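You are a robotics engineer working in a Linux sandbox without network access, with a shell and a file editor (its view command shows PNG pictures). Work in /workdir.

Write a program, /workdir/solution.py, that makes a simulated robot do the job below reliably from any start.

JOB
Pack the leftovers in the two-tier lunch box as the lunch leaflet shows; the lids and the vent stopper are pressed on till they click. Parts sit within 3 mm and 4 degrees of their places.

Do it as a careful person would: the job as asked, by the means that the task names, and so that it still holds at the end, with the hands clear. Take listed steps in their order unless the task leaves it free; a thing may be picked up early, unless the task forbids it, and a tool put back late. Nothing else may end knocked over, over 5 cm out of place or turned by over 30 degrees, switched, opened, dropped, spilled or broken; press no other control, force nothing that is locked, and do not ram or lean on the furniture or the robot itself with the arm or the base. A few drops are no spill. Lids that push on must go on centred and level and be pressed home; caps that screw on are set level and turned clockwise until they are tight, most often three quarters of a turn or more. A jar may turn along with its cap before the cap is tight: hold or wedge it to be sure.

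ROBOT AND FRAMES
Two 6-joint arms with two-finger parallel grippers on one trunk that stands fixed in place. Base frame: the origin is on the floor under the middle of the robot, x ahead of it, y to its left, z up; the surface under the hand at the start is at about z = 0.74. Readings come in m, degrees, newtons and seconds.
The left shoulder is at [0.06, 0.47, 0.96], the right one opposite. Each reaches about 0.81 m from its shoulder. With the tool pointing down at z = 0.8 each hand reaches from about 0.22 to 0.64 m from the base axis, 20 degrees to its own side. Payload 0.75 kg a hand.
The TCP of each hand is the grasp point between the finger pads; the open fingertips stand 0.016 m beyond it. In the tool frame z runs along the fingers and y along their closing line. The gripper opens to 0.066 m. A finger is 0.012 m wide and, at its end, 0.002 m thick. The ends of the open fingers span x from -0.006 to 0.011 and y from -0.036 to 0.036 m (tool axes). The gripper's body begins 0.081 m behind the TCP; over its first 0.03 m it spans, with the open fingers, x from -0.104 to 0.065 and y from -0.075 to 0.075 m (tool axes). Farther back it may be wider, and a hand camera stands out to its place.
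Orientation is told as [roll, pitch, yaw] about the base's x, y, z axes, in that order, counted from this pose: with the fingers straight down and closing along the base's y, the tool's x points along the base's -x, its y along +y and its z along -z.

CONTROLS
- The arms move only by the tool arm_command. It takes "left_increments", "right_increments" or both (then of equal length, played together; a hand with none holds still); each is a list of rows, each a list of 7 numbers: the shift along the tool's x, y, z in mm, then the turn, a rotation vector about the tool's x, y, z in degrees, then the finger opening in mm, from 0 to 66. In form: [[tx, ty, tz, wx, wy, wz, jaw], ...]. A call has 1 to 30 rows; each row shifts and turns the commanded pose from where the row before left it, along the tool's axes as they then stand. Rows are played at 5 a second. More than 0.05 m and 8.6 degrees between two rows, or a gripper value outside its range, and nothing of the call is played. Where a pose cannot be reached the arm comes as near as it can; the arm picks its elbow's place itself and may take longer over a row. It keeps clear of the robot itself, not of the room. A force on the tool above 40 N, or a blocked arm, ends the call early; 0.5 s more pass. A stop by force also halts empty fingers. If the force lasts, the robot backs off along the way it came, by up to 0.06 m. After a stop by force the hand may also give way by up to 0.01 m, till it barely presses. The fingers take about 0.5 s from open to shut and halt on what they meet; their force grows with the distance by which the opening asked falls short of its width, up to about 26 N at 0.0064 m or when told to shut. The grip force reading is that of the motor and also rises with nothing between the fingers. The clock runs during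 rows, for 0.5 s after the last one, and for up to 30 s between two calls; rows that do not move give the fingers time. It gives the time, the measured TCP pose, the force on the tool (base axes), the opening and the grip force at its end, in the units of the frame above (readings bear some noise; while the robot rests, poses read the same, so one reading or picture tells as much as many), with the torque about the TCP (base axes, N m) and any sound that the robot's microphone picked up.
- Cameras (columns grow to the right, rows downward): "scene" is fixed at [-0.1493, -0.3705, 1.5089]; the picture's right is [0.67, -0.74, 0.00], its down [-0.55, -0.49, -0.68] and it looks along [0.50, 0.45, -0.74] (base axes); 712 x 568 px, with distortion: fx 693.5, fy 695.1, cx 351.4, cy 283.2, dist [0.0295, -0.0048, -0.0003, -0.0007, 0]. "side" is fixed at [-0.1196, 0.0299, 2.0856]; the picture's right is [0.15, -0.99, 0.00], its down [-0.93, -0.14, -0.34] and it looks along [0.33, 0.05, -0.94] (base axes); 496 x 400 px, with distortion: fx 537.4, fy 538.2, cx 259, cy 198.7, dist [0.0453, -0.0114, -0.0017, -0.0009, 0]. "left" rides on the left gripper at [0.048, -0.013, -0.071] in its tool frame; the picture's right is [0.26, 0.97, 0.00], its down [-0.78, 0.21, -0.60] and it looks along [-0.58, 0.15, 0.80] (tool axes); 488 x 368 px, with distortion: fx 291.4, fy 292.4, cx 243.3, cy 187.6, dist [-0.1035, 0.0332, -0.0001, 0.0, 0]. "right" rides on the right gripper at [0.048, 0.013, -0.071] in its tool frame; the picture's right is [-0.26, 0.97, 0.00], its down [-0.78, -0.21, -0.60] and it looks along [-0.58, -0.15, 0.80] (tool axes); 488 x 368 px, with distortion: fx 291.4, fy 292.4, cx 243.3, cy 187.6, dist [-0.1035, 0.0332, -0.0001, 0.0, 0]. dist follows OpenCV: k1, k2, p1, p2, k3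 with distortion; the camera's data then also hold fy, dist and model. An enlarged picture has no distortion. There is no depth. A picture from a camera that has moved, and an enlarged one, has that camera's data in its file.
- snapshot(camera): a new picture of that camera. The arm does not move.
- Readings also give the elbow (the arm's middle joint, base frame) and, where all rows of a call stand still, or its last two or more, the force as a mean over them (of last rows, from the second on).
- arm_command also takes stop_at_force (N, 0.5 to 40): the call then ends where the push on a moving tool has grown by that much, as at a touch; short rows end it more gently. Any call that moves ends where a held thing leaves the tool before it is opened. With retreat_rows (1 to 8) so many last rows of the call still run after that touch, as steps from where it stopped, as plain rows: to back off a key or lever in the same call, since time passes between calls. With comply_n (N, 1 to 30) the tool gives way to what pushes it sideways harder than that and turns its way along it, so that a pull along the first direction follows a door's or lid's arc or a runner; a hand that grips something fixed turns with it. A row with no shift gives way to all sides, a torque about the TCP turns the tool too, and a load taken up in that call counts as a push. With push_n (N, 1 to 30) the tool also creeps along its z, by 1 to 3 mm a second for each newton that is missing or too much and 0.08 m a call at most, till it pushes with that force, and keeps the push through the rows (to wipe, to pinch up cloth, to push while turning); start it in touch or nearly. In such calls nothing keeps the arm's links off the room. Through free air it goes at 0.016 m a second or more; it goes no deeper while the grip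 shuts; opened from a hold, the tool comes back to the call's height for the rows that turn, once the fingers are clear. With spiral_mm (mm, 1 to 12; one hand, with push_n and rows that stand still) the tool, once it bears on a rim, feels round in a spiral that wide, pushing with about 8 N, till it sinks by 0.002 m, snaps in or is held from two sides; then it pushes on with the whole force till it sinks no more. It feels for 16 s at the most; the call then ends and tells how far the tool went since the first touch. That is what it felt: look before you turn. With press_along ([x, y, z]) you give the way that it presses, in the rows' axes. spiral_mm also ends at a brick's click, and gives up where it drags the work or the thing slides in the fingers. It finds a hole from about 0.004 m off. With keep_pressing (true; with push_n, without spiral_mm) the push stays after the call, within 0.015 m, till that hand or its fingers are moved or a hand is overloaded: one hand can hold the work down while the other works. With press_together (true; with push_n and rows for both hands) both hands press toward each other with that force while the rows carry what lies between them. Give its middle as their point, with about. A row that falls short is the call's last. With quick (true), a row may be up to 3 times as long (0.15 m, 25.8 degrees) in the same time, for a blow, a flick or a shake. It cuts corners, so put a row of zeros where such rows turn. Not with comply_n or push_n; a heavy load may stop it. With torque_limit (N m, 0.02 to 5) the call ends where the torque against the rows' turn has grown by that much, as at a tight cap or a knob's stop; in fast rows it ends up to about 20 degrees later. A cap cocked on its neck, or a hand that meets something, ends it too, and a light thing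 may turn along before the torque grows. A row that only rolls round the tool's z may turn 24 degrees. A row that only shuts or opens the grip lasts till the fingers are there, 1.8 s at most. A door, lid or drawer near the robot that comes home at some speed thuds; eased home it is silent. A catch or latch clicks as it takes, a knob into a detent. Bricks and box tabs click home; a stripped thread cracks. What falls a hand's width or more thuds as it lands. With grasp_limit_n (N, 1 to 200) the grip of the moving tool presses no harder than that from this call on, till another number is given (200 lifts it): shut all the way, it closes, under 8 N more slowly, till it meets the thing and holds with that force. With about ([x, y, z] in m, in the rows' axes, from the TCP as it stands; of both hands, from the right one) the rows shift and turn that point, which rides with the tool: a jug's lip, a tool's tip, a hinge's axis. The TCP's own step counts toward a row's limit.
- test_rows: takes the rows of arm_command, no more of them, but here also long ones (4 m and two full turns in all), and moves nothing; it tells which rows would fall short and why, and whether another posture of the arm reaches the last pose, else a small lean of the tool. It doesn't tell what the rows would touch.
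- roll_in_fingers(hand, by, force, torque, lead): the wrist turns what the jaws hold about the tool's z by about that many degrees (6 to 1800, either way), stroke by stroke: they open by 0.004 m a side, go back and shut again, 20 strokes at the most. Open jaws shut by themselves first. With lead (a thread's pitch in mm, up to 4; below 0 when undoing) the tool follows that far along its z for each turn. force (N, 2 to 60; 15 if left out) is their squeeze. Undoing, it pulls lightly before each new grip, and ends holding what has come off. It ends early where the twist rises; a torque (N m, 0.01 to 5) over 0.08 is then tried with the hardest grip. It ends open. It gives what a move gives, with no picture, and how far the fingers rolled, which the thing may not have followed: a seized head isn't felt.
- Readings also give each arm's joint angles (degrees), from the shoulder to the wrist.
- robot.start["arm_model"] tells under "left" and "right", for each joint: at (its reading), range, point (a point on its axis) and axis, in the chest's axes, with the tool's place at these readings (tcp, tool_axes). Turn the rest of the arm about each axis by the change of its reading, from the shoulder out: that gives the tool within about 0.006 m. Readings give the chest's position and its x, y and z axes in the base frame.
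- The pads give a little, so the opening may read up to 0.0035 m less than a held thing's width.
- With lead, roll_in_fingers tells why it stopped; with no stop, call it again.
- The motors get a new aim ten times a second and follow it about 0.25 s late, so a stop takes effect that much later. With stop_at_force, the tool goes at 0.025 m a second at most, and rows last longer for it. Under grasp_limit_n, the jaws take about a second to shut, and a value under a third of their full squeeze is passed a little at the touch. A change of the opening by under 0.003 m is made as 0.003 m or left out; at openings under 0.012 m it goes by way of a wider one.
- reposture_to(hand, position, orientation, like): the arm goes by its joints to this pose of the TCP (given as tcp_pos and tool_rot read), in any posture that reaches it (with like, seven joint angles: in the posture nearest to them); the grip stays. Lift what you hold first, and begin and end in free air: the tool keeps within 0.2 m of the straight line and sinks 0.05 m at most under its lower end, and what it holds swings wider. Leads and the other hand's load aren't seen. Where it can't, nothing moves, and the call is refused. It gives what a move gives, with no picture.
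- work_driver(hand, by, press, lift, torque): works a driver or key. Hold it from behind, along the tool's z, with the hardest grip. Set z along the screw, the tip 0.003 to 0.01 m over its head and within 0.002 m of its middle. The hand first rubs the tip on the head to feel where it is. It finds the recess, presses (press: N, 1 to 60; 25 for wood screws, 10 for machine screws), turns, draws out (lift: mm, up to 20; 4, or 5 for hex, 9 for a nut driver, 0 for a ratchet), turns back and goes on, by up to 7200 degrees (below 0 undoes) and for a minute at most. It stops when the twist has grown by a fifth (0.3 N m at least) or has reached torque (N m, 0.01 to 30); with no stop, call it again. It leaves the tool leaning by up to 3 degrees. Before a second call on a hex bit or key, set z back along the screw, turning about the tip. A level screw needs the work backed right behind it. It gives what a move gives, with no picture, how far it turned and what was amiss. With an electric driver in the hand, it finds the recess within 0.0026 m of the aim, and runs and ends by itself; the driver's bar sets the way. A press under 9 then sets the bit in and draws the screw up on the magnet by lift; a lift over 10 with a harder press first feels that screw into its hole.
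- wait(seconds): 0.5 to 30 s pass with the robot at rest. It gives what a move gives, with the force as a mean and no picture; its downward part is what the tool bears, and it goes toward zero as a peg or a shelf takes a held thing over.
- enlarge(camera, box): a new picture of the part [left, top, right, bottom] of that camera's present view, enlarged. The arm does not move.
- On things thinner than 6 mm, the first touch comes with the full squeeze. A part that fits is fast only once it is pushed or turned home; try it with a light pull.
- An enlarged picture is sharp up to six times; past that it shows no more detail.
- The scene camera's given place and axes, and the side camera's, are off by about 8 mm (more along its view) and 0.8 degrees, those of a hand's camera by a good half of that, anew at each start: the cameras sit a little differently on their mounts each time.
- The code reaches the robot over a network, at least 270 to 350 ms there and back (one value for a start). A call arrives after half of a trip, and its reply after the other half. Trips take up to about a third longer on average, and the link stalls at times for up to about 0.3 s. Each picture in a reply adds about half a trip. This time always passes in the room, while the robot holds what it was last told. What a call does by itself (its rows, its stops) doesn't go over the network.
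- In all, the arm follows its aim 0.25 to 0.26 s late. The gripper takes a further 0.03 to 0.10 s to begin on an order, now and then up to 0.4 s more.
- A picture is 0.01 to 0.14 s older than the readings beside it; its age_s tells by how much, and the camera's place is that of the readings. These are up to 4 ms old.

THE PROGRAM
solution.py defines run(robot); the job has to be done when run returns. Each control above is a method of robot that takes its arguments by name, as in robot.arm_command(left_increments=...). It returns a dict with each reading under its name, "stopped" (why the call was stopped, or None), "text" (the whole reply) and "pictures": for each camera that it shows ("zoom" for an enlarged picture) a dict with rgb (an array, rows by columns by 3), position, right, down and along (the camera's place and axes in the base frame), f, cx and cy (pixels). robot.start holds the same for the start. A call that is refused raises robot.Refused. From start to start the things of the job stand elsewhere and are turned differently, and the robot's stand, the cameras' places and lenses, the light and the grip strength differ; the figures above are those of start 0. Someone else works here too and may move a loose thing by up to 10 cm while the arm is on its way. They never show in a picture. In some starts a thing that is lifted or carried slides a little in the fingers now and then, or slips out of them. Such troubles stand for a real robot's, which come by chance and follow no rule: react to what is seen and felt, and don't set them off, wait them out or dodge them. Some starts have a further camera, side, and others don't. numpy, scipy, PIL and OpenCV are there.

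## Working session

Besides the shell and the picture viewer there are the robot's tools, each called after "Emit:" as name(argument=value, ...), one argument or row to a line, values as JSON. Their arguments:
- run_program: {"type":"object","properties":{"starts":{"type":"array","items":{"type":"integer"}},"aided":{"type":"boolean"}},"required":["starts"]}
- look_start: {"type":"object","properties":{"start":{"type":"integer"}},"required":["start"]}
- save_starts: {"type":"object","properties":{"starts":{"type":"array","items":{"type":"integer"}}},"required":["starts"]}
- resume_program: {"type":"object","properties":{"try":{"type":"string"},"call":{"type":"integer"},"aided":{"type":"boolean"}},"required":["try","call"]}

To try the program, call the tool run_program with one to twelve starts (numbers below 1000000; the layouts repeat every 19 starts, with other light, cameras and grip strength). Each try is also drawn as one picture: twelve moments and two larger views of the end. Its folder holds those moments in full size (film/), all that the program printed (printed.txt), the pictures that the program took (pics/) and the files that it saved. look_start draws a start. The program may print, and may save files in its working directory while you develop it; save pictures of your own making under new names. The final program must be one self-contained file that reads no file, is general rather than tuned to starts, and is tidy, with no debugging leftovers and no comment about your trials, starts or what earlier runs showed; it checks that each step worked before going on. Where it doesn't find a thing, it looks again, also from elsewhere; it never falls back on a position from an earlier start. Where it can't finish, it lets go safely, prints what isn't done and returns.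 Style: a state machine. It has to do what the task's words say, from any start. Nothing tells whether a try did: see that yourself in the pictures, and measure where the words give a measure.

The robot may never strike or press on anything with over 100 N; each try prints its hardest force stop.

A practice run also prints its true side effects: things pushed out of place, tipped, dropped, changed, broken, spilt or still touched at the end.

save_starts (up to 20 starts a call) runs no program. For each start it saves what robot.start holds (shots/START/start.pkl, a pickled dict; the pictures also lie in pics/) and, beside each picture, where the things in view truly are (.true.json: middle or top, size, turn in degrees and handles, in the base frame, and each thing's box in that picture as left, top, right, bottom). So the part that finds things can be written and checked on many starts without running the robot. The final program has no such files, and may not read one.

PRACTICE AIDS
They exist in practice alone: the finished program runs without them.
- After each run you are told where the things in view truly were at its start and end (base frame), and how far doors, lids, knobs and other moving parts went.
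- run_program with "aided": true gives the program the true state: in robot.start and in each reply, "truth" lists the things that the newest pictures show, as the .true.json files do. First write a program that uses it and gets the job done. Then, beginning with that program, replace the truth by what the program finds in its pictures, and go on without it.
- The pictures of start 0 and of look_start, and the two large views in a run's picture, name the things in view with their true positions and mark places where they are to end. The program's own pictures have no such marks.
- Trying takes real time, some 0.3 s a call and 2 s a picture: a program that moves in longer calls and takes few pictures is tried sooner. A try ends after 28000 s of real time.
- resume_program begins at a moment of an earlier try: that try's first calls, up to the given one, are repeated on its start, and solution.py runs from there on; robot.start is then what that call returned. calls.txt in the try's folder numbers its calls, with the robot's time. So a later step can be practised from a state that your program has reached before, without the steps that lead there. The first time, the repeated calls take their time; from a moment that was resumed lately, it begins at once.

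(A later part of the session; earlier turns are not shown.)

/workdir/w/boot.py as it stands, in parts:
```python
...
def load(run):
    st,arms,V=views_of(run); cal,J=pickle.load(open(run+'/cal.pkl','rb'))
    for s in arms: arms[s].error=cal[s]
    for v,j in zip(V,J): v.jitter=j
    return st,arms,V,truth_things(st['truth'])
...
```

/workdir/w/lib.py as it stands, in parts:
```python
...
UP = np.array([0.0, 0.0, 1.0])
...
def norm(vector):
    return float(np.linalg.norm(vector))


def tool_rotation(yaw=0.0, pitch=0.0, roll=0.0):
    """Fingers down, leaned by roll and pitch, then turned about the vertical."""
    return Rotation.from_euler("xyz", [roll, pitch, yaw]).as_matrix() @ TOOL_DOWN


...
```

```bash
cd /workdir && cat > w/t77.py <<'E'
import re,sys,numpy as np,collections,pickle
sys.path.insert(0,'/workdir/w')
from lib import *
np.set_printoptions(precision=2,suppress=True,linewidth=200)
D=collections.defaultdict(list)
for run in sys.argv[1:]:
    try: L=open(run+'/dev.txt').read().split('\n'); saves=pickle.load(open(run+'/saves.pkl','rb'))
    except Exception: continue
    leg=None; low=None
    for i,l in enumerate(L):
        m=re.match(r'> (\w+) (.*?) call (\d+)',l)
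        if m: n=int(m[3])
        m=re.match(r'  leg (\w+) (\w+) cost (\S+) pick \[(.*?)\] place \[(.*?)\] \[(.*?)\] open (\d+)',l)
        if m: leg=dict(arm=m[1],short=L[i+1].startswith('> approach') and m[2]=='last',ang=np.array(m[6].split(),float),pos=np.array(m[5].split(),float)); low=None
        m=re.match(r'  lower \d+ entry \S+ \((.*?)\|',l)
        if m: low=np.array(m[1].split(),float)
        m=re.match(r'  (RESULT|OFF) (.*?) \[(.*?)\] yaw (\S+)',l)
        if m and leg and m[2][:3] in('chi','spi','ric','clo','flu','sau') and low is not None:
            sv=min(saves,key=lambda s:abs(s['n']-n)); B=sv['things'][sv['box']][1]
            e=np.array(m[3].split(),float); e[:2]-=np.sign(e[:2])*(51,31); e[2]=0; w=B[:3,:3]@e
            R=tool_rotation(*np.radians(leg['ang'])[::-1]); y=R[:,1]*(1,1,0); y/=norm(y); x=np.cross(y,-UP)
            sh=np.array([60,470*(1 if leg['arm']=='left' else -1),0]); rad=(leg['pos']-sh)*(1,1,0); rad/=norm(rad)
            if norm(e)<6: D[m[2][:3],leg['short']].append((w@x,w@y,low@x,low@y,w@rad,low@rad,w@np.cross(UP,rad),low@np.cross(UP,rad),*leg['ang'][:2]))
            leg=None
for k in sorted(D):
    a=np.array(D[k]); r=a[:,:2]-a[:,2:4]; d=np.linalg.norm(a[:,:2],axis=1)
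    print(k,len(a),'off(x,close) mean',a[:,:2].mean(0),'sd',a[:,:2].std(0),'| arm resid sd',a[:,2:4].std(0),'radial mean %.2f sd %.2f'%(a[:,5].mean(),a[:,5].std()),'| off-resid sd',r.std(0),'radial %.2f'%a[:,4].mean(),'P<1.1 %.2f P<1.5 %.2f'%((d<1.1).mean(),(d<1.5).mean()))
pickle.dump(dict(D),open('w/t77.pkl','wb'))
E
python3 w/t77.py runs/023_* runs/025_*; grep -B14 -A22 "OFF spinach" runs/025_start27/dev.txt | cut -c1-170 | head -80
```

```text
('chi', False) 37 off(x,close) mean [ 0.6  -0.18] sd [1.11 1.23] | arm resid sd [0.64 0.55] radial mean 0.11 sd 0.78 | off-resid sd [1.05 1.22] radial -0.84 P<1.1 0.41 P<1.5 0.51
('chi', True) 29 off(x,close) mean [ 0.05 -1.25] sd [0.71 1.32] | arm resid sd [0.44 0.58] radial mean 0.06 sd 0.55 | off-resid sd [0.62 1.19] radial -0.99 P<1.1 0.28 P<1.5 0.41
('clo', False) 38 off(x,close) mean [ 0.83 -0.12] sd [1.11 0.91] | arm resid sd [0.76 0.54] radial mean 0.13 sd 0.81 | off-resid sd [1.21 0.88] radial -0.81 P<1.1 0.34 P<1.5 0.55
('clo', True) 7 off(x,close) mean [1.04 0.52] sd [1.47 0.59] | arm resid sd [1.24 0.4 ] radial mean -0.80 sd 1.21 | off-resid sd [0.45 0.33] radial -0.91 P<1.1 0.14 P<1.5 0.29
('flu', False) 28 off(x,close) mean [-0.07  0.04] sd [0.93 0.89] | arm resid sd [0.64 0.65] radial mean -0.17 sd 0.79 | off-resid sd [0.66 0.54] radial -0.20 P<1.1 0.39 P<1.5 0.75
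('flu', True) 25 off(x,close) mean [0.72 1.41] sd [1.31 1.44] | arm resid sd [0.55 0.56] radial mean -0.24 sd 0.60 | off-resid sd [1.05 1.2 ] radial -1.71 P<1.1 0.16 P<1.5 0.24
('ric', False) 32 off(x,close) mean [0.24 0.37] sd [1.01 1.04] | arm resid sd [0.83 0.53] radial mean 0.03 sd 0.85 | off-resid sd [0.6  0.86] radial -0.49 P<1.1 0.47 P<1.5 0.66
('ric', True) 11 off(x,close) mean [ 0.09 -0.11] sd [0.84 0.87] | arm resid sd [0.95 0.36] radial mean -0.21 sd 0.89 | off-resid sd [0.44 0.85] radial -0.18 P<1.1 0.45 P<1.5 0.73
('sau', False) 34 off(x,close) mean [0.45 0.1 ] sd [1.12 0.72] | arm resid sd [0.81 0.47] radial mean -0.21 sd 0.82 | off-resid sd [0.62 0.5 ] radial -0.50 P<1.1 0.41 P<1.5 0.68
('sau', True) 9 off(x,close) mean [0.23 0.86] sd [0.76 0.84] | arm resid sd [0.63 0.7 ] radial mean -0.32 sd 0.79 | off-resid sd [0.36 0.57] radial -0.62 P<1.1 0.56 P<1.5 0.67
('spi', False) 45 off(x,close) mean [-0.23 -0.53] sd [1.11 1.2 ] | arm resid sd [0.67 0.68] radial mean 0.15 sd 0.82 | off-resid sd [0.89 0.89] radial -0.35 P<1.1 0.38 P<1.5 0.51
('spi', True) 2 off(x,close) mean [0.6  0.11] sd [0.53 0.32] | arm resid sd [0.18 0.03] radial mean -0.60 sd 0.18 | off-resid sd [0.35 0.29] radial -0.60 P<1.1 0.50 P<1.5 1.00
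  gap 31.8 (0.1 0.0 1.8|0.0 0.0 0.0)
> carry spinach clump call 293 t=774
  load q0.66 seen0.75 (0.4 -0.1 2.0|-0.0 0.0 -0.0) gap 31.8
  look 295 cal (-0.1 0.3 -2.0|-0.1 0.2 0.1) box (-0.3 0.2 -0.0|0.0 -0.0 -0.1) low:47/47 +3
  load q0.95 seen0.73 (0.1 -0.4 1.7|-0.0 0.0 -0.0) gap 31.8
  look 297 cal (-0.3 0.9 -2.0|-0.1 0.2 0.2) box (-0.1 -0.1 -0.0|-0.0 -0.0 -0.2)  +3
> set_down spinach clump call 297 t=785
  settle 300 (-0.1 0.2 0.2|-0.0 0.1 0.1) F [-0.4 -0.2 -0.3]
  settle 301 (0.3 0.0 -0.5|-0.1 0.0 0.1) F [ 3.1 -2.4 -0.4]
  lower 302 entry 7 (0.8 0.3 0.7|0.1 -0.2 -0.2) F [ 1.7 -2.7 -1.2]
> release spinach clump call 302 t=796
> check spinach clump call 305 t=800
  look 307 cal (0.2 0.2 -0.8|0.1 0.1 0.1) box (-0.2 0.0 -0.0|-0.0 -0.0 0.2) low:132/134 spi:26/31 +13
  look 308 cal (0.1 0.4 -0.6|0.1 0.1 0.1) box (-0.2 0.1 -0.0|0.0 -0.0 0.2) low:152/152 spi:57/64 +3
  OFF spinach clump [-51.8  29.6  26. ] yaw 0.0 TRUE [-51.6  29.3  26. ] yaw 0 tilt 0
  others
> plan spinach clump call 308 t=807
  leg left last cost 0.4 pick [  7.    -0.   -33.86] place [409.98 166.6  787.86] [  7.    -0.   -92.75] open 47 cpu 0.8
> preview spinach clump call 308 t=808
  look 310 cal (-0.2 0.3 -0.9|0.1 0.0 0.1) box (0.4 0.1 -0.0|0.0 0.0 -0.0) ric:9/24 low:122/122 spi:36/38 +14
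  look 312 cal (-0.2 0.9 -1.4|0.1 0.1 0.1) box (0.7 0.1 -0.0|0.0 -0.0 0.0) low:100/101 spi:57/65 +8
> approach spinach clump call 312 t=817
  look 314 cal (-0.1 -0.0 -0.5|-0.0 0.1 0.1) box (-0.4 0.1 -0.0|-0.0 -0.0 -0.1) low:85/85 spi:37/38 +5
  look 316 cal (0.0 0.5 -1.1|-0.0 0.1 0.1) box (-0.1 -0.2 0.0|-0.0 -0.0 -0.2) low:58/58 spi:46/68 +3
> grasp spinach clump call 316 t=825
  settle 320 (-0.8 -0.0 -0.0|0.1 0.1 0.0) F [-1.7  2.3 -2. ]
  settle 323 (0.3 0.2 0.8|0.1 -0.0 -0.1) F [-0.6  0.7 -1.4]
  gap 31.0 (0.4 0.0 1.0|0.0 0.0 0.0)
> carry spinach clump call 325 t=839
  load q0.81 seen0.71 (0.0 -0.3 0.4|0.0 0.0 -0.0) gap 31.0
  look 327 cal (0.3 0.9 -1.1|0.1 0.0 0.0) box (0.2 0.2 -0.0|0.0 0.0 0.1) ric:10/24 low:83/83 +12
  load q0.90 seen0.71 (-0.1 -0.5 0.6|-0.0 0.0 -0.0) gap 31.0
  look 329 cal (0.0 1.2 -1.5|0.1 0.1 0.1) box (0.1 0.0 -0.0|0.0 0.0 0.1) low:62/62 +7
> set_down spinach clump call 329 t=851
  settle 333 (-0.5 -0.3 0.3|-0.1 0.0 -0.1) F [-0.4  2.1 -0.7]
  settle 336 (-0.5 -0.1 0.9|0.1 0.1 -0.2) F [-2.8  2.7 -1. ]
  lower 337 entry 15 (0.0 -0.8 0.7|-0.2 -0.0 0.1) F [ 2.4 -2.4 -0.8]
--
  gap 31.0 (-0.3 0.0 -0.1|0.0 0.0 0.0)
> carry spinach clump call 357 t=907
  load q0.95 seen0.72 (-0.1 -0.1 0.3|-0.0 -0.0 -0.0) gap 31.0
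  look 359 cal (-0.3 1.8 -2.1|0.4 0.0 0.2) box (-0.1 0.7 -0.0|0.0 -0.0 0.3) ric:3/14 low:72/72 +5
  load q0.96 seen0.72 (0.1 -0.2 0.3|-0.0 0.0 -0.0) gap 31.0
  look 361 cal (-0.5 2.3 -1.9|0.4 -0.0 0.1) box (0.1 0.1 -0.0|0.0 -0.0 0.1) low:56/56 +6
> set_down spinach clump call 361 t=919
  settle 363 (0.0 0.0 -0.1|0.0 -0.1 -0.0) F [-0.8  1.5 -1. ]
  settle 367 (-0.1 -0.2 0.2|-0.0 0.1 0.1) F [-1.2  0.8 -1.5]
  lower 368 entry 15 (-0.2 -0.2 1.1|0.0 -0.1 0.2) F [-2.3  2.  -0.5]
> release spinach clump call 368 t=936
> check spinach clump call 371 t=940
  look 373 cal (0.3 0.3 -0.7|0.0 0.2 0.1) box (-0.4 -0.0 -0.0|-0.0 -0.0 0.2) low:129/133 spi:29/31 +13
  look 374 cal (0.2 0.5 -0.5|0.0 0.2 0.1) box (-0.4 -0.1 -0.0|0.0 -0.0 0.2) low:153/153 spi:53/65 +4
  OFF spinach clump [-51.6 -33.6  26. ] yaw 0.0 TRUE [-50.4 -32.7  26. ] yaw 0 tilt 0
  others spi [-51.6 -33.6  26. ] [-50.4 -32.7  26. ] ;
> plan spinach clump call 374 t=947
  leg left last cost 0.6 pick [ -7.     0.   -32.31] place [350.67 169.43 787.7 ] [ -7.    -0.   -92.76] open 47 cpu 0.8
> preview spinach clump call 374 t=948
  look 376 cal (0.2 1.2 -0.7|0.2 0.1 0.1) box (0.1 0.4 -0.0|0.0 -0.0 -0.0) ric:11/24 low:148/148 spi:37/38 +13
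  look 378 cal (-0.3 1.2 -1.6|0.2 0.1 0.1) box (0.3 -0.1 0.0|-0.0 0.0 -0.1) low:142/143 spi:53/65 +5
> approach spinach clump call 378 t=957
  look 380 cal (-0.1 0.6 -0.6|0.2 0.0 0.1) box (0.2 0.7 -0.0|-0.0 0.0 0.0) low:159/159 spi:36/37 +7
  look 382 cal (-0.3 1.1 -1.7|0.1 -0.0 0.2) box (0.4 -0.0 -0.0|-0.0 0.0 -0.0) low:150/154 spi:61/62 +5
> grasp spinach clump call 382 t=966
  settle 384 (0.0 0.3 -0.2|-0.0 0.0 -0.0) F [-0.2 -0.7 -1. ]
  settle 386 (-0.3 0.1 -0.3|-0.0 0.0 -0.1) F [-1.2  1.2 -1.1]
  gap 31.0 (0.1 0.0 -0.1|0.0 0.0 0.0)
> carry spinach clump call 388 t=978
  load q0.91 seen0.70 (0.0 -0.2 0.2|-0.0 0.0 -0.0) gap 31.0
  look 390 cal (0.1 0.7 -1.4|0.2 0.0 0.1) box (-0.2 0.5 -0.0|0.0 -0.0 -0.1) ric:10/24 low:110/110 +10
  load q0.95 seen0.70 (-0.1 -0.4 0.3|-0.0 -0.0 -0.0) gap 31.0
  look 392 cal (-0.3 1.2 -1.4|0.2 0.0 0.1) box (-0.1 0.2 -0.0|-0.0 -0.0 -0.1) low:88/88 +4
> set_down spinach clump call 392 t=989
  settle 395 (0.0 -0.0 0.6|-0.1 -0.1 0.3) F [ 2.6 -1.5 -0.2]
  settle 397 (-0.2 -0.1 0.8|0.1 0.1 0.0) F [-2.1  2.  -1.9]
  lower 398 entry 15 (0.1 -0.5 1.0|-0.1 -0.1 -0.2) F [ 2.2 -1.5 -0.8]
```

```bash
cd /workdir; wc -l src/*; ls runs | tail -15
```

```text
    97 src/10_geometry.py
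   288 src/20_arm.py
   203 src/30_shapes.py
   391 src/40_vision.py
    65 src/50_survey.py
   139 src/55_scene.py
   262 src/60_planning.py
    83 src/70_eyes.py
   529 src/80_job.py
  2057 total
025_start25
025_start26
025_start27
025_start28
026_start20
027_start1000
027_start1001
027_start1002
027_start1003
027_start1004
027_start1005
027_start1006
027_start1007
027_start1008
027_start1009
```

```bash
cd /workdir; cat src/80_job.py
```

```text
# ---------------------------------------------------------------- the job

class Step:
    """One part of the leaflet: a kind of thing and its place in mm, on the box's topmost tier or on its lid.

    The long side of the box runs along x, and row 1 is the one farther from the robot. A part that sits on
    another follows it by the share snug. Where the fingers have no room, they let it go from the height fall.
    """

    def __init__(self, kind, x, row, z, yaw=0, on=None, snug=0.0, fall=0):
        self.kind, self.x, self.row, self.z, self.yaw = kind, x * MM, row, z * MM, yaw * DEG
        self.on, self.snug, self.fall = on, snug, fall * MM


ROWS, ROW_OFFSET = (1, -1), 31 * MM
STEPS = [
    Step(DIVIDER, 0, 0, 4, 90),
    *(Step(CHICKEN, -51, row, 4) for row in ROWS),
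    *(Step(SPINACH, -51, row, 26, on=CHICKEN, snug=0.5) for row in ROWS),
    *(Step(RICE, 51, row, 4) for row in ROWS),
    Step(UPPER_TIER, 0, 0, 48),
    Step(DIVIDER, 0, 0, 10, 90),
    *(Step(POT, -51, row, 10) for row in ROWS),
    *(step for row in ROWS for step in (Step(POT_LID, -51, row, 29, on=POT, snug=1.0),
                                        Step(SEALED_POT, -51, row, 10))),
    *(Step(CUP, 51, row, 10) for row in ROWS),
    *(Step(PLUM, 51, row, 14, on=CUP, snug=0.5, fall=10) for row in ROWS),
    Step(BOX_LID, 0, 0, 45),
    Step(STOPPER, 0, 0, 29),
]
GUIDED = (DIVIDER, POT_LID, STOPPER, *COVERS)  # parts that their seats hold in place
TOLERANCES = {**dict.fromkeys(GUIDED, 3.0), POT: 2.3}  # a pot is set more exactly once it is closed

# Tool poses from which the table is surveyed: x, y, z, yaw and pitch.
OUTLOOKS = {
    "right": [(0.38, -0.26, 1.06, 0, 20), (0.33, -0.12, 1.06, 0, 15), (0.30, -0.04, 0.98, 90, 10),
              (0.30, -0.08, 0.92, 30, 5), (0.38, -0.08, 0.97, -90, 10), (0.46, -0.20, 1.02, -165, 15),
              (0.46, -0.20, 0.96, -10, 5)],
    "left": [(0.33, 0.08, 1.04, -60, 15), (0.30, 0.03, 0.97, -90, 10), (0.34, 0.04, 0.92, -60, 0),
             (0.34, 0.20, 1.06, 0, 15), (0.45, 0.20, 1.02, -165, 15), (0.38, 0.42, 1.06, 0, 20),
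             (0.38, 0.26, 0.97, 90, 10), (0.42, 0.52, 0.96, -60, 10)],
}
PATIENCE = 10  # setbacks that one step may have
AWKWARD = 7.0  # the cost of a leg from which on it is not worth a slight correction
HARDEST_PUSH = 33.0
SHORT_LIFT, IN_THE_CUP = 4 * MM, 7 * MM


class Job:
    """The state machine. Each state is a method that returns the next state."""

    def __init__(self, robot):
        self.robot, self.scene = robot, Scene()
        self.arms = [Arm(robot, "right"), Arm(robot, "left")]
        self.planner, self.eyes = Planner(self.scene, self.arms), Eyes(robot, self.scene)
        self.todo, self.doubtful, self.taken_up = list(STEPS), [], []
        self.placed = {}  # the step of each thing that is done
        self.box, self.far_row = None, 1  # the topmost tier or lid, and the side of its far row
        self.arm, self.thing, self.leg = self.arms[0], None, None
        self.previewed = self.origin = self.last_seen = None
        self.setbacks = self.corrections = self.relays = self.jams = 0

    def run(self):
        state = self.survey
        while state:
            try:
                state = state()
            except (Interrupted, OutOfReach, self.robot.Refused, ValueError, cv2.error) as trouble:
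                self.arm = getattr(trouble, "arm", self.arm)
                state = self.setback(self.recover)

    def setback(self, remedy):
        """Counts a setback. When patience is at an end, only what puts the load down is still tried."""
        self.setbacks += 1
        self.planner.whim = 0.5 * (self.setbacks - 1)
        if self.setbacks > PATIENCE + 5:
            return self.report
        if self.setbacks > PATIENCE + 3 and self.arm.load:
            return self.let_go
        if self.setbacks > PATIENCE and remedy != self.recover:
            return self.put_back if self.arm.load else self.finish
        return remedy

    # -- places

    @property
    def step(self):
        return self.todo[0]

    @property
    def clicked(self):
        return any(arm.clicked for arm in self.arms)

    def contents(self):
        """The loose things in the open tier."""
        return [thing for thing in self.scene.in_the_open() if thing.packed and thing.kind not in (LOWER_TIER, *GUIDED)]

    def nominal_goal(self, step):
        proud = step.kind.press.proud if step.kind.press and not self.clicked else 0.0
        return self.box.pose @ flat_pose(step.x, step.row * self.far_row * ROW_OFFSET, step.z + proud, step.yaw)

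    def base(self, step):
        """The packed thing that a step's part sits on, or None."""
        return min((thing for thing in self.scene.packed() if thing.kind is step.on),
                   key=lambda thing: norm((thing.pose - self.nominal_goal(step))[:2, 3]), default=None)

    def goal(self, step=None):
        step = step or self.step
        goal, base = self.nominal_goal(step), self.base(step)
        return shifted(goal, step.snug * (base.pose - goal)[:3, 3] * (1, 1, 0)) if base else goal

    def destination(self):
        """Where the thing of the present leg is to be let go."""
        if not self.leg.last:
            return self.leg.place
        return self.goal() @ pose(self.leg.offset) @ self.leg.place

    def over_destination(self):
        return self.planner.hover(self.destination() @ inverse(self.arm.held), self.arm.gap, self.arm.load_points)

    def in_place(self, thing, shift, yaw):
        """Whether a thing stands upright within so many mm and degrees of its goal."""
        off, period = inverse(self.goal(self.placed.get(thing))) @ thing.pose, thing.kind.period
        turned = abs(wrap(yaw_of(off), period)) if period else 0.0
        return norm(off[:2, 3]) < shift * MM and turned < yaw * DEG and tilt_of(off) < 20 * DEG

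    # -- moves

    def travel(self, arm, target):
        self.planner.make_way(arm)
        self.arm = arm
        arm.follow(self.planner.way(arm, target))

    def close_in(self, arm, target, thing):
        """Looks from afar, then from the pose that target gives; tells whether a thing is where it should be."""
        self.travel(arm, self.planner.afar(target(), arm.load_points))
        self.eyes.look()
        if thing and self.eyes.misses(thing):
            return False
        arm.move(target())
        self.eyes.look()
        return not (thing and self.eyes.misses(thing))

    def lower(self, tool, entry):
        """Brings the tool down by stages from the height entry to just over a pose; tells whether the way was free."""
        arm, near = self.arm, 3 * MM
        entry = max(entry, near)
        arm.move(raised(tool, entry), step=10 * MM)
        arm.settle(raised(tool, entry), 0.5 * MM)
        for height in [*np.linspace(entry, near, int((entry + 8 * MM) / (11 * MM)) + 1)[1:], 0.7 * MM]:
            if height < near:
                arm.settle(raised(tool, near), 0.6 * MM, 3)
            for _ in range(2):  # friction alone may hold the arm back once
                arm.move(raised(tool, height), step=6 * MM)
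                if (arm.tool - tool)[2, 3] < height + 3.2 * MM:
                    break
            else:
                return False
        return True

    def withdraw(self):
        """Takes the fingers away from what they touched, up to where they can open wide."""
        with suppress(OutOfReach):
            self.arm.move(self.planner.stand_off(self.arm.tool), step=9 * MM)
        self.arm.fingers(WIDE_OPEN, 1, grasp_limit_n=FIRM)

    def tour(self, arm, shift=(0, 0)):
        """Views of the table from all outlooks of an arm, shifted sideways, and their pictures."""
        self.arm, views, pictures = arm, [], []
        arm.error = arm.surveyed
        for outlook in OUTLOOKS[arm.side]:
            with suppress(OutOfReach):
                arm.move(shifted(tool_pose(*outlook), (*shift, 0)), step=45 * MM)
                pictures.append(self.eyes.picture(arm))
                views.append(View(arm, pictures[-1], self.scene.things))
        arm.move(parking(arm), step=45 * MM)
        return views, pictures

    def look_round(self, kind, middle, levels):
        """Looks at a place from three sides; returns the clearest unknown thing of a kind near it, or None."""
        vantages = list(self.planner.vantages(np.r_[middle[:2], max(levels)], 0.24 + kind.size[0] / 2))
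        if not vantages:
            return None
        self.eyes.begin(vantages[0][0], {})
        for arm, tool in vantages:
            self.travel(arm, tool)
            self.eyes.look()
        finds = [find for level in levels
                 for find in self.scene.locate(kind, self.eyes.views, np.r_[middle[:2], level], 0.16, 8)]
        quality, thing = max(finds, key=lambda find: find[0], default=(0.0, None))
        return thing if quality > 0.55 else None

    def forget(self, thing):
        """Gives up the known place of a thing."""
        if thing in self.scene.things:
            self.scene.things.remove(thing)
        self.scene.missing.append(thing.kind)
        self.last_seen = thing.middle

    def lose(self, thing):
        self.forget(thing)
        return self.setback(self.search)

    # -- states: finding

    def survey(self):
        """Calibrates both arms and finds the things."""
        for self.arm in self.arms:
            self.arm.reposture(raised(parking(self.arm), 0.1))
        views = []
        for arm in self.arms:
            own, pictures = self.tour(arm)
            arm.balance = white_balance(pictures)
            calibrate_mount(arm, pictures)
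            views += own
        for view in views:
            view.hide_fingers()
        rough_calibration(views)
        self.scene.take_stock(views, DISTINCT, 0.3)
        self.scene.register(views, (20, 12, 8, 4))
        self.scene.take_stock(views, INVENTORY)
        self.scene.register(views, (5, 3, 3))
        for arm in self.arms:
            arm.surveyed = arm.error
        return self.sweep if self.scene.missing else self.choose

    def sweep(self):
        """Looks over the whole table again, from other places, for what is missing."""
        angle, views = 2.4 * self.setbacks, []
        for arm in self.arms:
            self.travel(arm, parking(arm))
            views += self.tour(arm, (0.02 * np.cos(angle) - 0.02, 0.04 * np.sin(angle)))[0]
        for view in views:
            view.hide_fingers()
        self.scene.take_stock(views, self.scene.missing)
        return self.choose

    def search(self):
        """Looks round the place where the present step's thing was last."""
        levels = [TABLE_MIDDLE[2]]
        if norm((self.last_seen - self.box.middle)[:2]) < 0.16:
            levels.append(self.goal()[2, 3])
        thing = self.look_round(self.step.kind, self.last_seen, levels)
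        if thing:
            self.scene.add_find(thing)
            if not self.scene.borne(thing):
                self.scene.set_on_ground(thing)
                fit(thing, self.eyes.views, leeway(4, 0, 5), (8, 4, 3))
            self.thing, thing.inspected = thing, True
            thing.elusive = self.setbacks > 0 and norm((thing.middle - self.last_seen)[:2]) < 5 * MM
        return self.choose

    def find_box(self):
        """Looks round the place where the box was."""
        box = self.box
        with self.scene.without(self.scene.packed()):
            found = self.look_round(box.kind, box.middle, [box.pose[2, 3]])
        if found is None:
            return self.setback(self.find_box)
        yaw = yaw_of(box.pose) + wrap(yaw_of(found.pose) - yaw_of(box.pose), np.pi)
        self.scene.move_packed(flat_pose(*found.pose[:2, 3], box.pose[2, 3], yaw) @ inverse(box.pose))
        return self.choose

    def claim_box(self):
        """Takes the lower tier as the box, with the chicken's end toward the nearer shoulder."""
        if LOWER_TIER in self.scene.missing:
            return self.setback(self.sweep)
        self.box = self.scene.all_of(LOWER_TIER)[0]
        self.box.packed = True
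        nearest = min((arm.shoulder - self.box.middle for arm in self.arms), key=norm)
        if self.box.pose[:3, 0] @ nearest > 0:
            self.box.pose = self.box.pose @ flat_pose(0, 0, 0, np.pi)
        self.far_row = -np.sign(self.box.pose[:3, 1] @ nearest)
        return self.choose

    # -- states: packing

    def choose(self):
        if not self.todo or self.setbacks > PATIENCE:
            return self.finish
        if self.box is None:
            return self.claim_box
        kind = self.step.kind
        if kind in self.scene.missing:
            return self.setback(self.sweep if self.last_seen is None or self.setbacks % 3 == 2 else self.search)
        if self.thing not in self.scene.things:
            self.thing = min((thing for thing in self.scene.all_of(kind) if not thing.packed),
                             key=lambda thing: self.planner.trouble(thing, self.goal()))
        if kind is STOPPER and not self.thing.inspected:  # from afar it looks the same standing and lying
            self.forget(self.thing)
            return self.search
        if self.in_place(self.thing, 6, 10):
            self.thing.packed = True
            return self.press if kind.press and not self.clicked else self.check
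        return self.plan

    def plan(self):
        thing, before = self.thing, self.leg
        fall = 0.0 if self.in_place(thing, 9, 20) else self.step.fall
        goal = raised(self.goal(), fall)
        leg = self.leg = self.planner.plan(thing, goal, 1.0) or self.planner.plan(thing, goal, 0.3)
        self.jams = 0
        if self.corrections and (leg is None or leg.cost > AWKWARD) and self.in_place(thing, 2.3, 3.2):
            return self.tick_off
        if leg is None:
            return self.lose(thing)
        if not leg.last:
            self.relays += 1
            return self.approach if self.relays < 3 else self.setback(self.approach)
        way = difference(thing.pose @ leg.twin, leg.place)
        leg.short = thing.packed and thing.kind not in GUIDED and norm(way[:3]) < 9 * MM and norm(way[3:]) < 20 * DEG
        leg.place, leg.offset = inverse(goal) @ leg.place, fall * UP
        line = leg.closing_line
        if leg.short and before and before.last and before.arm is leg.arm and before.closing_line @ line > 0.8:
            miss = (inverse(goal) @ thing.pose)[:3, 3]  # the same grip tends to miss to the same side
            leg.offset = np.clip((before.offset - 0.6 * miss) @ line, -2.5 * MM, 2.5 * MM) * line
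        return self.approach if leg.short else self.preview

    def preview(self):
        """Looks at the goal with the empty hand, in the posture in which the thing will be brought."""
        arm, grip, base = self.leg.arm, self.leg.grip, self.base(self.step)
        bulk = apply(inverse(grip), self.thing.kind.bulk)
        self.eyes.begin(arm, {thing: leeway(1.5, 0.3, 1) for thing in (self.thing, base) if thing})
        if not self.close_in(arm, lambda: self.planner.hover(self.destination() @ grip, WIDE_OPEN, bulk), self.box):
            return self.setback(self.find_box)
        self.previewed = arm.error, self.box.pose
        return self.approach

    def approach(self):
        leg, thing = self.leg, self.thing
        self.eyes.begin(leg.arm, {} if leg.short else {thing: leeway(4, 0.7, 5)})
        found = self.close_in(leg.arm, lambda: self.planner.stand_off(thing.pose @ leg.twin @ leg.grip),
                              None if thing.elusive else thing)
        return self.grasp if found else self.lose(thing)

    def grasp(self):
        arm, thing, hold = self.arm, self.thing, self.thing.kind.hold
        self.origin = thing.pose @ self.leg.twin
        tool = self.origin @ self.leg.grip
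        arm.fingers(self.leg.opening, 1)
        arm.move(backed(tool, 22 * MM), step=15 * MM)
        arm.settle(backed(tool, 22 * MM), 1.2 * MM, 3)
        arm.move(tool, step=8 * MM)
        if arm.settle(tool, 0.7 * MM, 4) > 3.5 * MM:
            self.withdraw()
            return self.lose(thing)
        self.scene.things.remove(thing)
        arm.load, arm.held = thing, inverse(self.leg.grip)
        thing.packed = thing.elusive = False
        arm.fingers(0.0, 2, grasp_limit_n=hold.squeeze)
        if arm.holding:  # the fingers centre it along their closing line only
            arm.held = shifted(arm.held, (inverse(arm.tool) @ self.origin - arm.held)[:3, 3] * (1, 0, 1))
            arm.move(raised(arm.tool, SHORT_LIFT) if self.leg.short
                     else self.planner.hover(arm.tool, hold.width, arm.load_points), step=12 * MM)
        if not arm.holding:
            return self.dropped
        return self.set_down if self.leg.short else self.carry

    def carry(self):
        arm, error = self.arm, None
        if self.leg.last:
            error, box_pose = self.previewed
            self.scene.move_packed(box_pose @ inverse(self.box.pose))
        self.eyes.begin(arm, {}, error)
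        watched = self.box if self.leg.last and self.step.kind not in COVERS else None
        found = self.close_in(arm, self.over_destination, watched)
        if not arm.holding:
            return self.dropped
        return self.set_down if found else self.setback(self.put_back)

    def set_down(self):
        tool = self.destination() @ inverse(self.arm.held)
        if self.leg.last and self.leg.offset[2]:
            self.arm.move(tool, step=6 * MM)
            free = self.arm.settle(tool, 0.4 * MM, 8) < 2 * MM
        else:
            free = self.lower(tool, SHORT_LIFT if self.leg.short else (self.over_destination() - tool)[2, 3] - 9 * MM)
        if free or self.leg.short or not self.leg.last:
            return self.release
        self.arm.move(self.over_destination(), step=10 * MM)
        self.jams += 1
        return self.carry if self.jams < 3 else self.setback(self.put_back)

    def release(self):
        arm, thing = self.arm, self.thing
        thing.pose, thing.packed = self.goal() if self.leg.last else self.leg.place, self.leg.last
        for rider in self.scene.packed():
            above = (rider.pose - self.origin)[:3, 3]
            if norm(above[:2]) < IN_THE_CUP and 0 < above[2] < thing.kind.size[2] + 2 * MM:
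                rider.pose = shifted(rider.pose, (thing.pose - self.origin)[:3, 3])
        self.scene.things.append(thing)
        arm.load = None
        arm.fingers(max(release_opening(thing.kind.hold), arm.gap + RELEASE), 2)
        self.withdraw()
        return self.choose

    def press(self):
        """Presses a lid or the stopper harder and harder till it clicks."""
        thing, press = self.thing, self.thing.kind.press
        arm, grip = self.planner.touch(thing)
        self.eyes.begin(arm, {thing: leeway(3, 1, 2)})
        if not self.close_in(arm, lambda: self.planner.stand_off(thing.pose @ grip), thing):
            return self.lose(thing)
        if not self.in_place(thing, 5, 4):
            return self.setback(self.plan)
        tool = thing.pose @ grip
        arm.fingers(press.gap, 1)
        seated = self.lower(tool, 12 * MM)
        for force in range(8, 48, 4) if seated else ():
            clicked = self.clicked
            arm.push(arm.joints_for(raised(tool, (arm.tool - tool)[2, 3]), arm.q), [force - 2, force, force])
            if clicked or arm.force[2] > HARDEST_PUSH:
                arm.push(arm.q, [force * 2 / 3, force / 3, 0])
                break
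        self.withdraw()
        if not self.clicked:
            return self.setback(self.press if seated and self.setbacks % 2 == 0 else self.plan)
        thing.pose = raised(thing.pose, (self.goal() - thing.pose)[2, 3])
        return self.tick_off if thing.kind is POT_LID else self.check

    def check(self):
        """Measures from above where the part has come to sit, and has it set again if it is off."""
        thing, kind = self.thing, self.thing.kind
        for arm, tool in self.planner.vantages(self.box.pose[:3, 3] + 30 * MM * UP, 0.29):
            self.eyes.begin(arm, {**dict.fromkeys(self.contents(), leeway(2, 0.3, 2)), thing: leeway(4, 0.3, 5)})
            self.travel(arm, tool)
            self.eyes.look()
            self.eyes.look(ROUND_SIGHT)
            if kind not in COVERS and self.eyes.misses(self.box):
                return self.setback(self.find_box)
            if not self.eyes.misses(thing):
                break
        else:
            return self.lose(thing)
        slack = 0.25 * max(0, self.corrections - 2)
        if self.in_place(thing, TOLERANCES.get(kind, 1.5 + slack), 2.7 + slack):
            return self.tick_off
        self.corrections += 1
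        if self.corrections < 7 and not self.clicked:
            return self.plan
        if not self.clicked:
            self.doubtful.append(kind)
        return self.tick_off

    def tick_off(self):
        thing, base, scene = self.thing, self.base(self.step), self.scene
        thing.pose = raised(thing.pose, (self.goal() - thing.pose)[2, 3])
        if thing.kind is DIVIDER:
            thing.pose = self.goal()
        elif thing.kind is POT_LID:
            scene.things[:] = [other for other in scene.things if other not in (thing, base)]
            scene.things.append(Thing(SEALED_POT, raised(thing.pose, (base.pose - thing.pose)[2, 3])))
        elif thing.kind in COVERS:
            scene.things[:] = [other for other in scene.things
                               if other is thing or other.kind.floor or not other.packed]
            yaw = yaw_of(self.box.pose) + wrap(yaw_of(thing.pose) - yaw_of(self.box.pose), np.pi)
            self.box, thing.pose = thing, flat_pose(*thing.pose[:3, 3], yaw)
        self.placed[thing] = self.todo.pop(0)
        self.thing = self.leg = self.last_seen = None
        self.setbacks = self.corrections = self.relays = self.planner.whim = 0
        for arm in self.arms:
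            arm.clicked = False
        return self.choose if thing.kind is POT_LID else self.audit

    def audit(self):
        """Takes up again the step of a part that the last check shows to be shifted or gone."""
        for thing in self.contents():
            step = self.placed.get(thing)
            if step is None or self.taken_up.count(step) >= 3 or thing.kind is POT:
                continue  # an open pot may glare; it is judged once its lid is on
            gone = self.eyes.misses(thing)
            if gone or not self.in_place(thing, 2.3, 3.2):
                self.todo.insert(0, self.placed.pop(thing))
                self.taken_up.append(step)
                self.thing = thing
                return self.lose(thing) if gone else self.plan
        return self.choose

    # -- states: trouble and the end

    def recover(self):
        """Frees the arm after a move that was cut short."""
        arm = self.arm
        arm.regain(25 * MM if arm.tool[2, 3] < TABLE_Z + 0.22 else 0.0)
        if arm.load:
            return self.put_back if arm.holding else self.dropped
        self.withdraw()
        return self.choose if self.scene.all_of(*INVENTORY) else self.survey

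    def dropped(self):
        arm, thing = self.arm, self.thing
        thing.pose, arm.load = arm.tool @ arm.held, None
        arm.fingers(self.leg.opening, 1)
        self.withdraw()
        return self.lose(thing)

    def put_back(self):
        self.leg.place, self.leg.last, self.leg.short = self.origin, False, False
        return self.carry

    def let_go(self):
        """Lowers the load straight down till it rests on something, and opens the hand."""
        arm = self.arm
        arm.command, height = arm.read, apply(arm.tool, arm.load_points)[:, 2].min() - TABLE_Z
        with suppress(Interrupted):
            arm.play([raised(arm.read, -depth) for depth in np.arange(0, height, 4 * MM)], stop_at_force=8)
        arm.command, arm.load = arm.read, None
        arm.fingers(min(WIDE_OPEN, arm.gap + 10 * MM))
        arm.regain(80 * MM)
        return self.finish

    def finish(self):
        for arm in self.arms:
            self.travel(arm, parking(arm))
        return self.report

    def report(self):
        if self.todo:
            print("Not done:", ", ".join(step.kind.name for step in self.todo))
        if self.doubtful:
            print("Perhaps out of place:", ", ".join(kind.name for kind in self.doubtful))
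        if not self.todo and not self.doubtful:
            print("The lunch box is packed.")


def run(robot):
    Job(robot).run()
```

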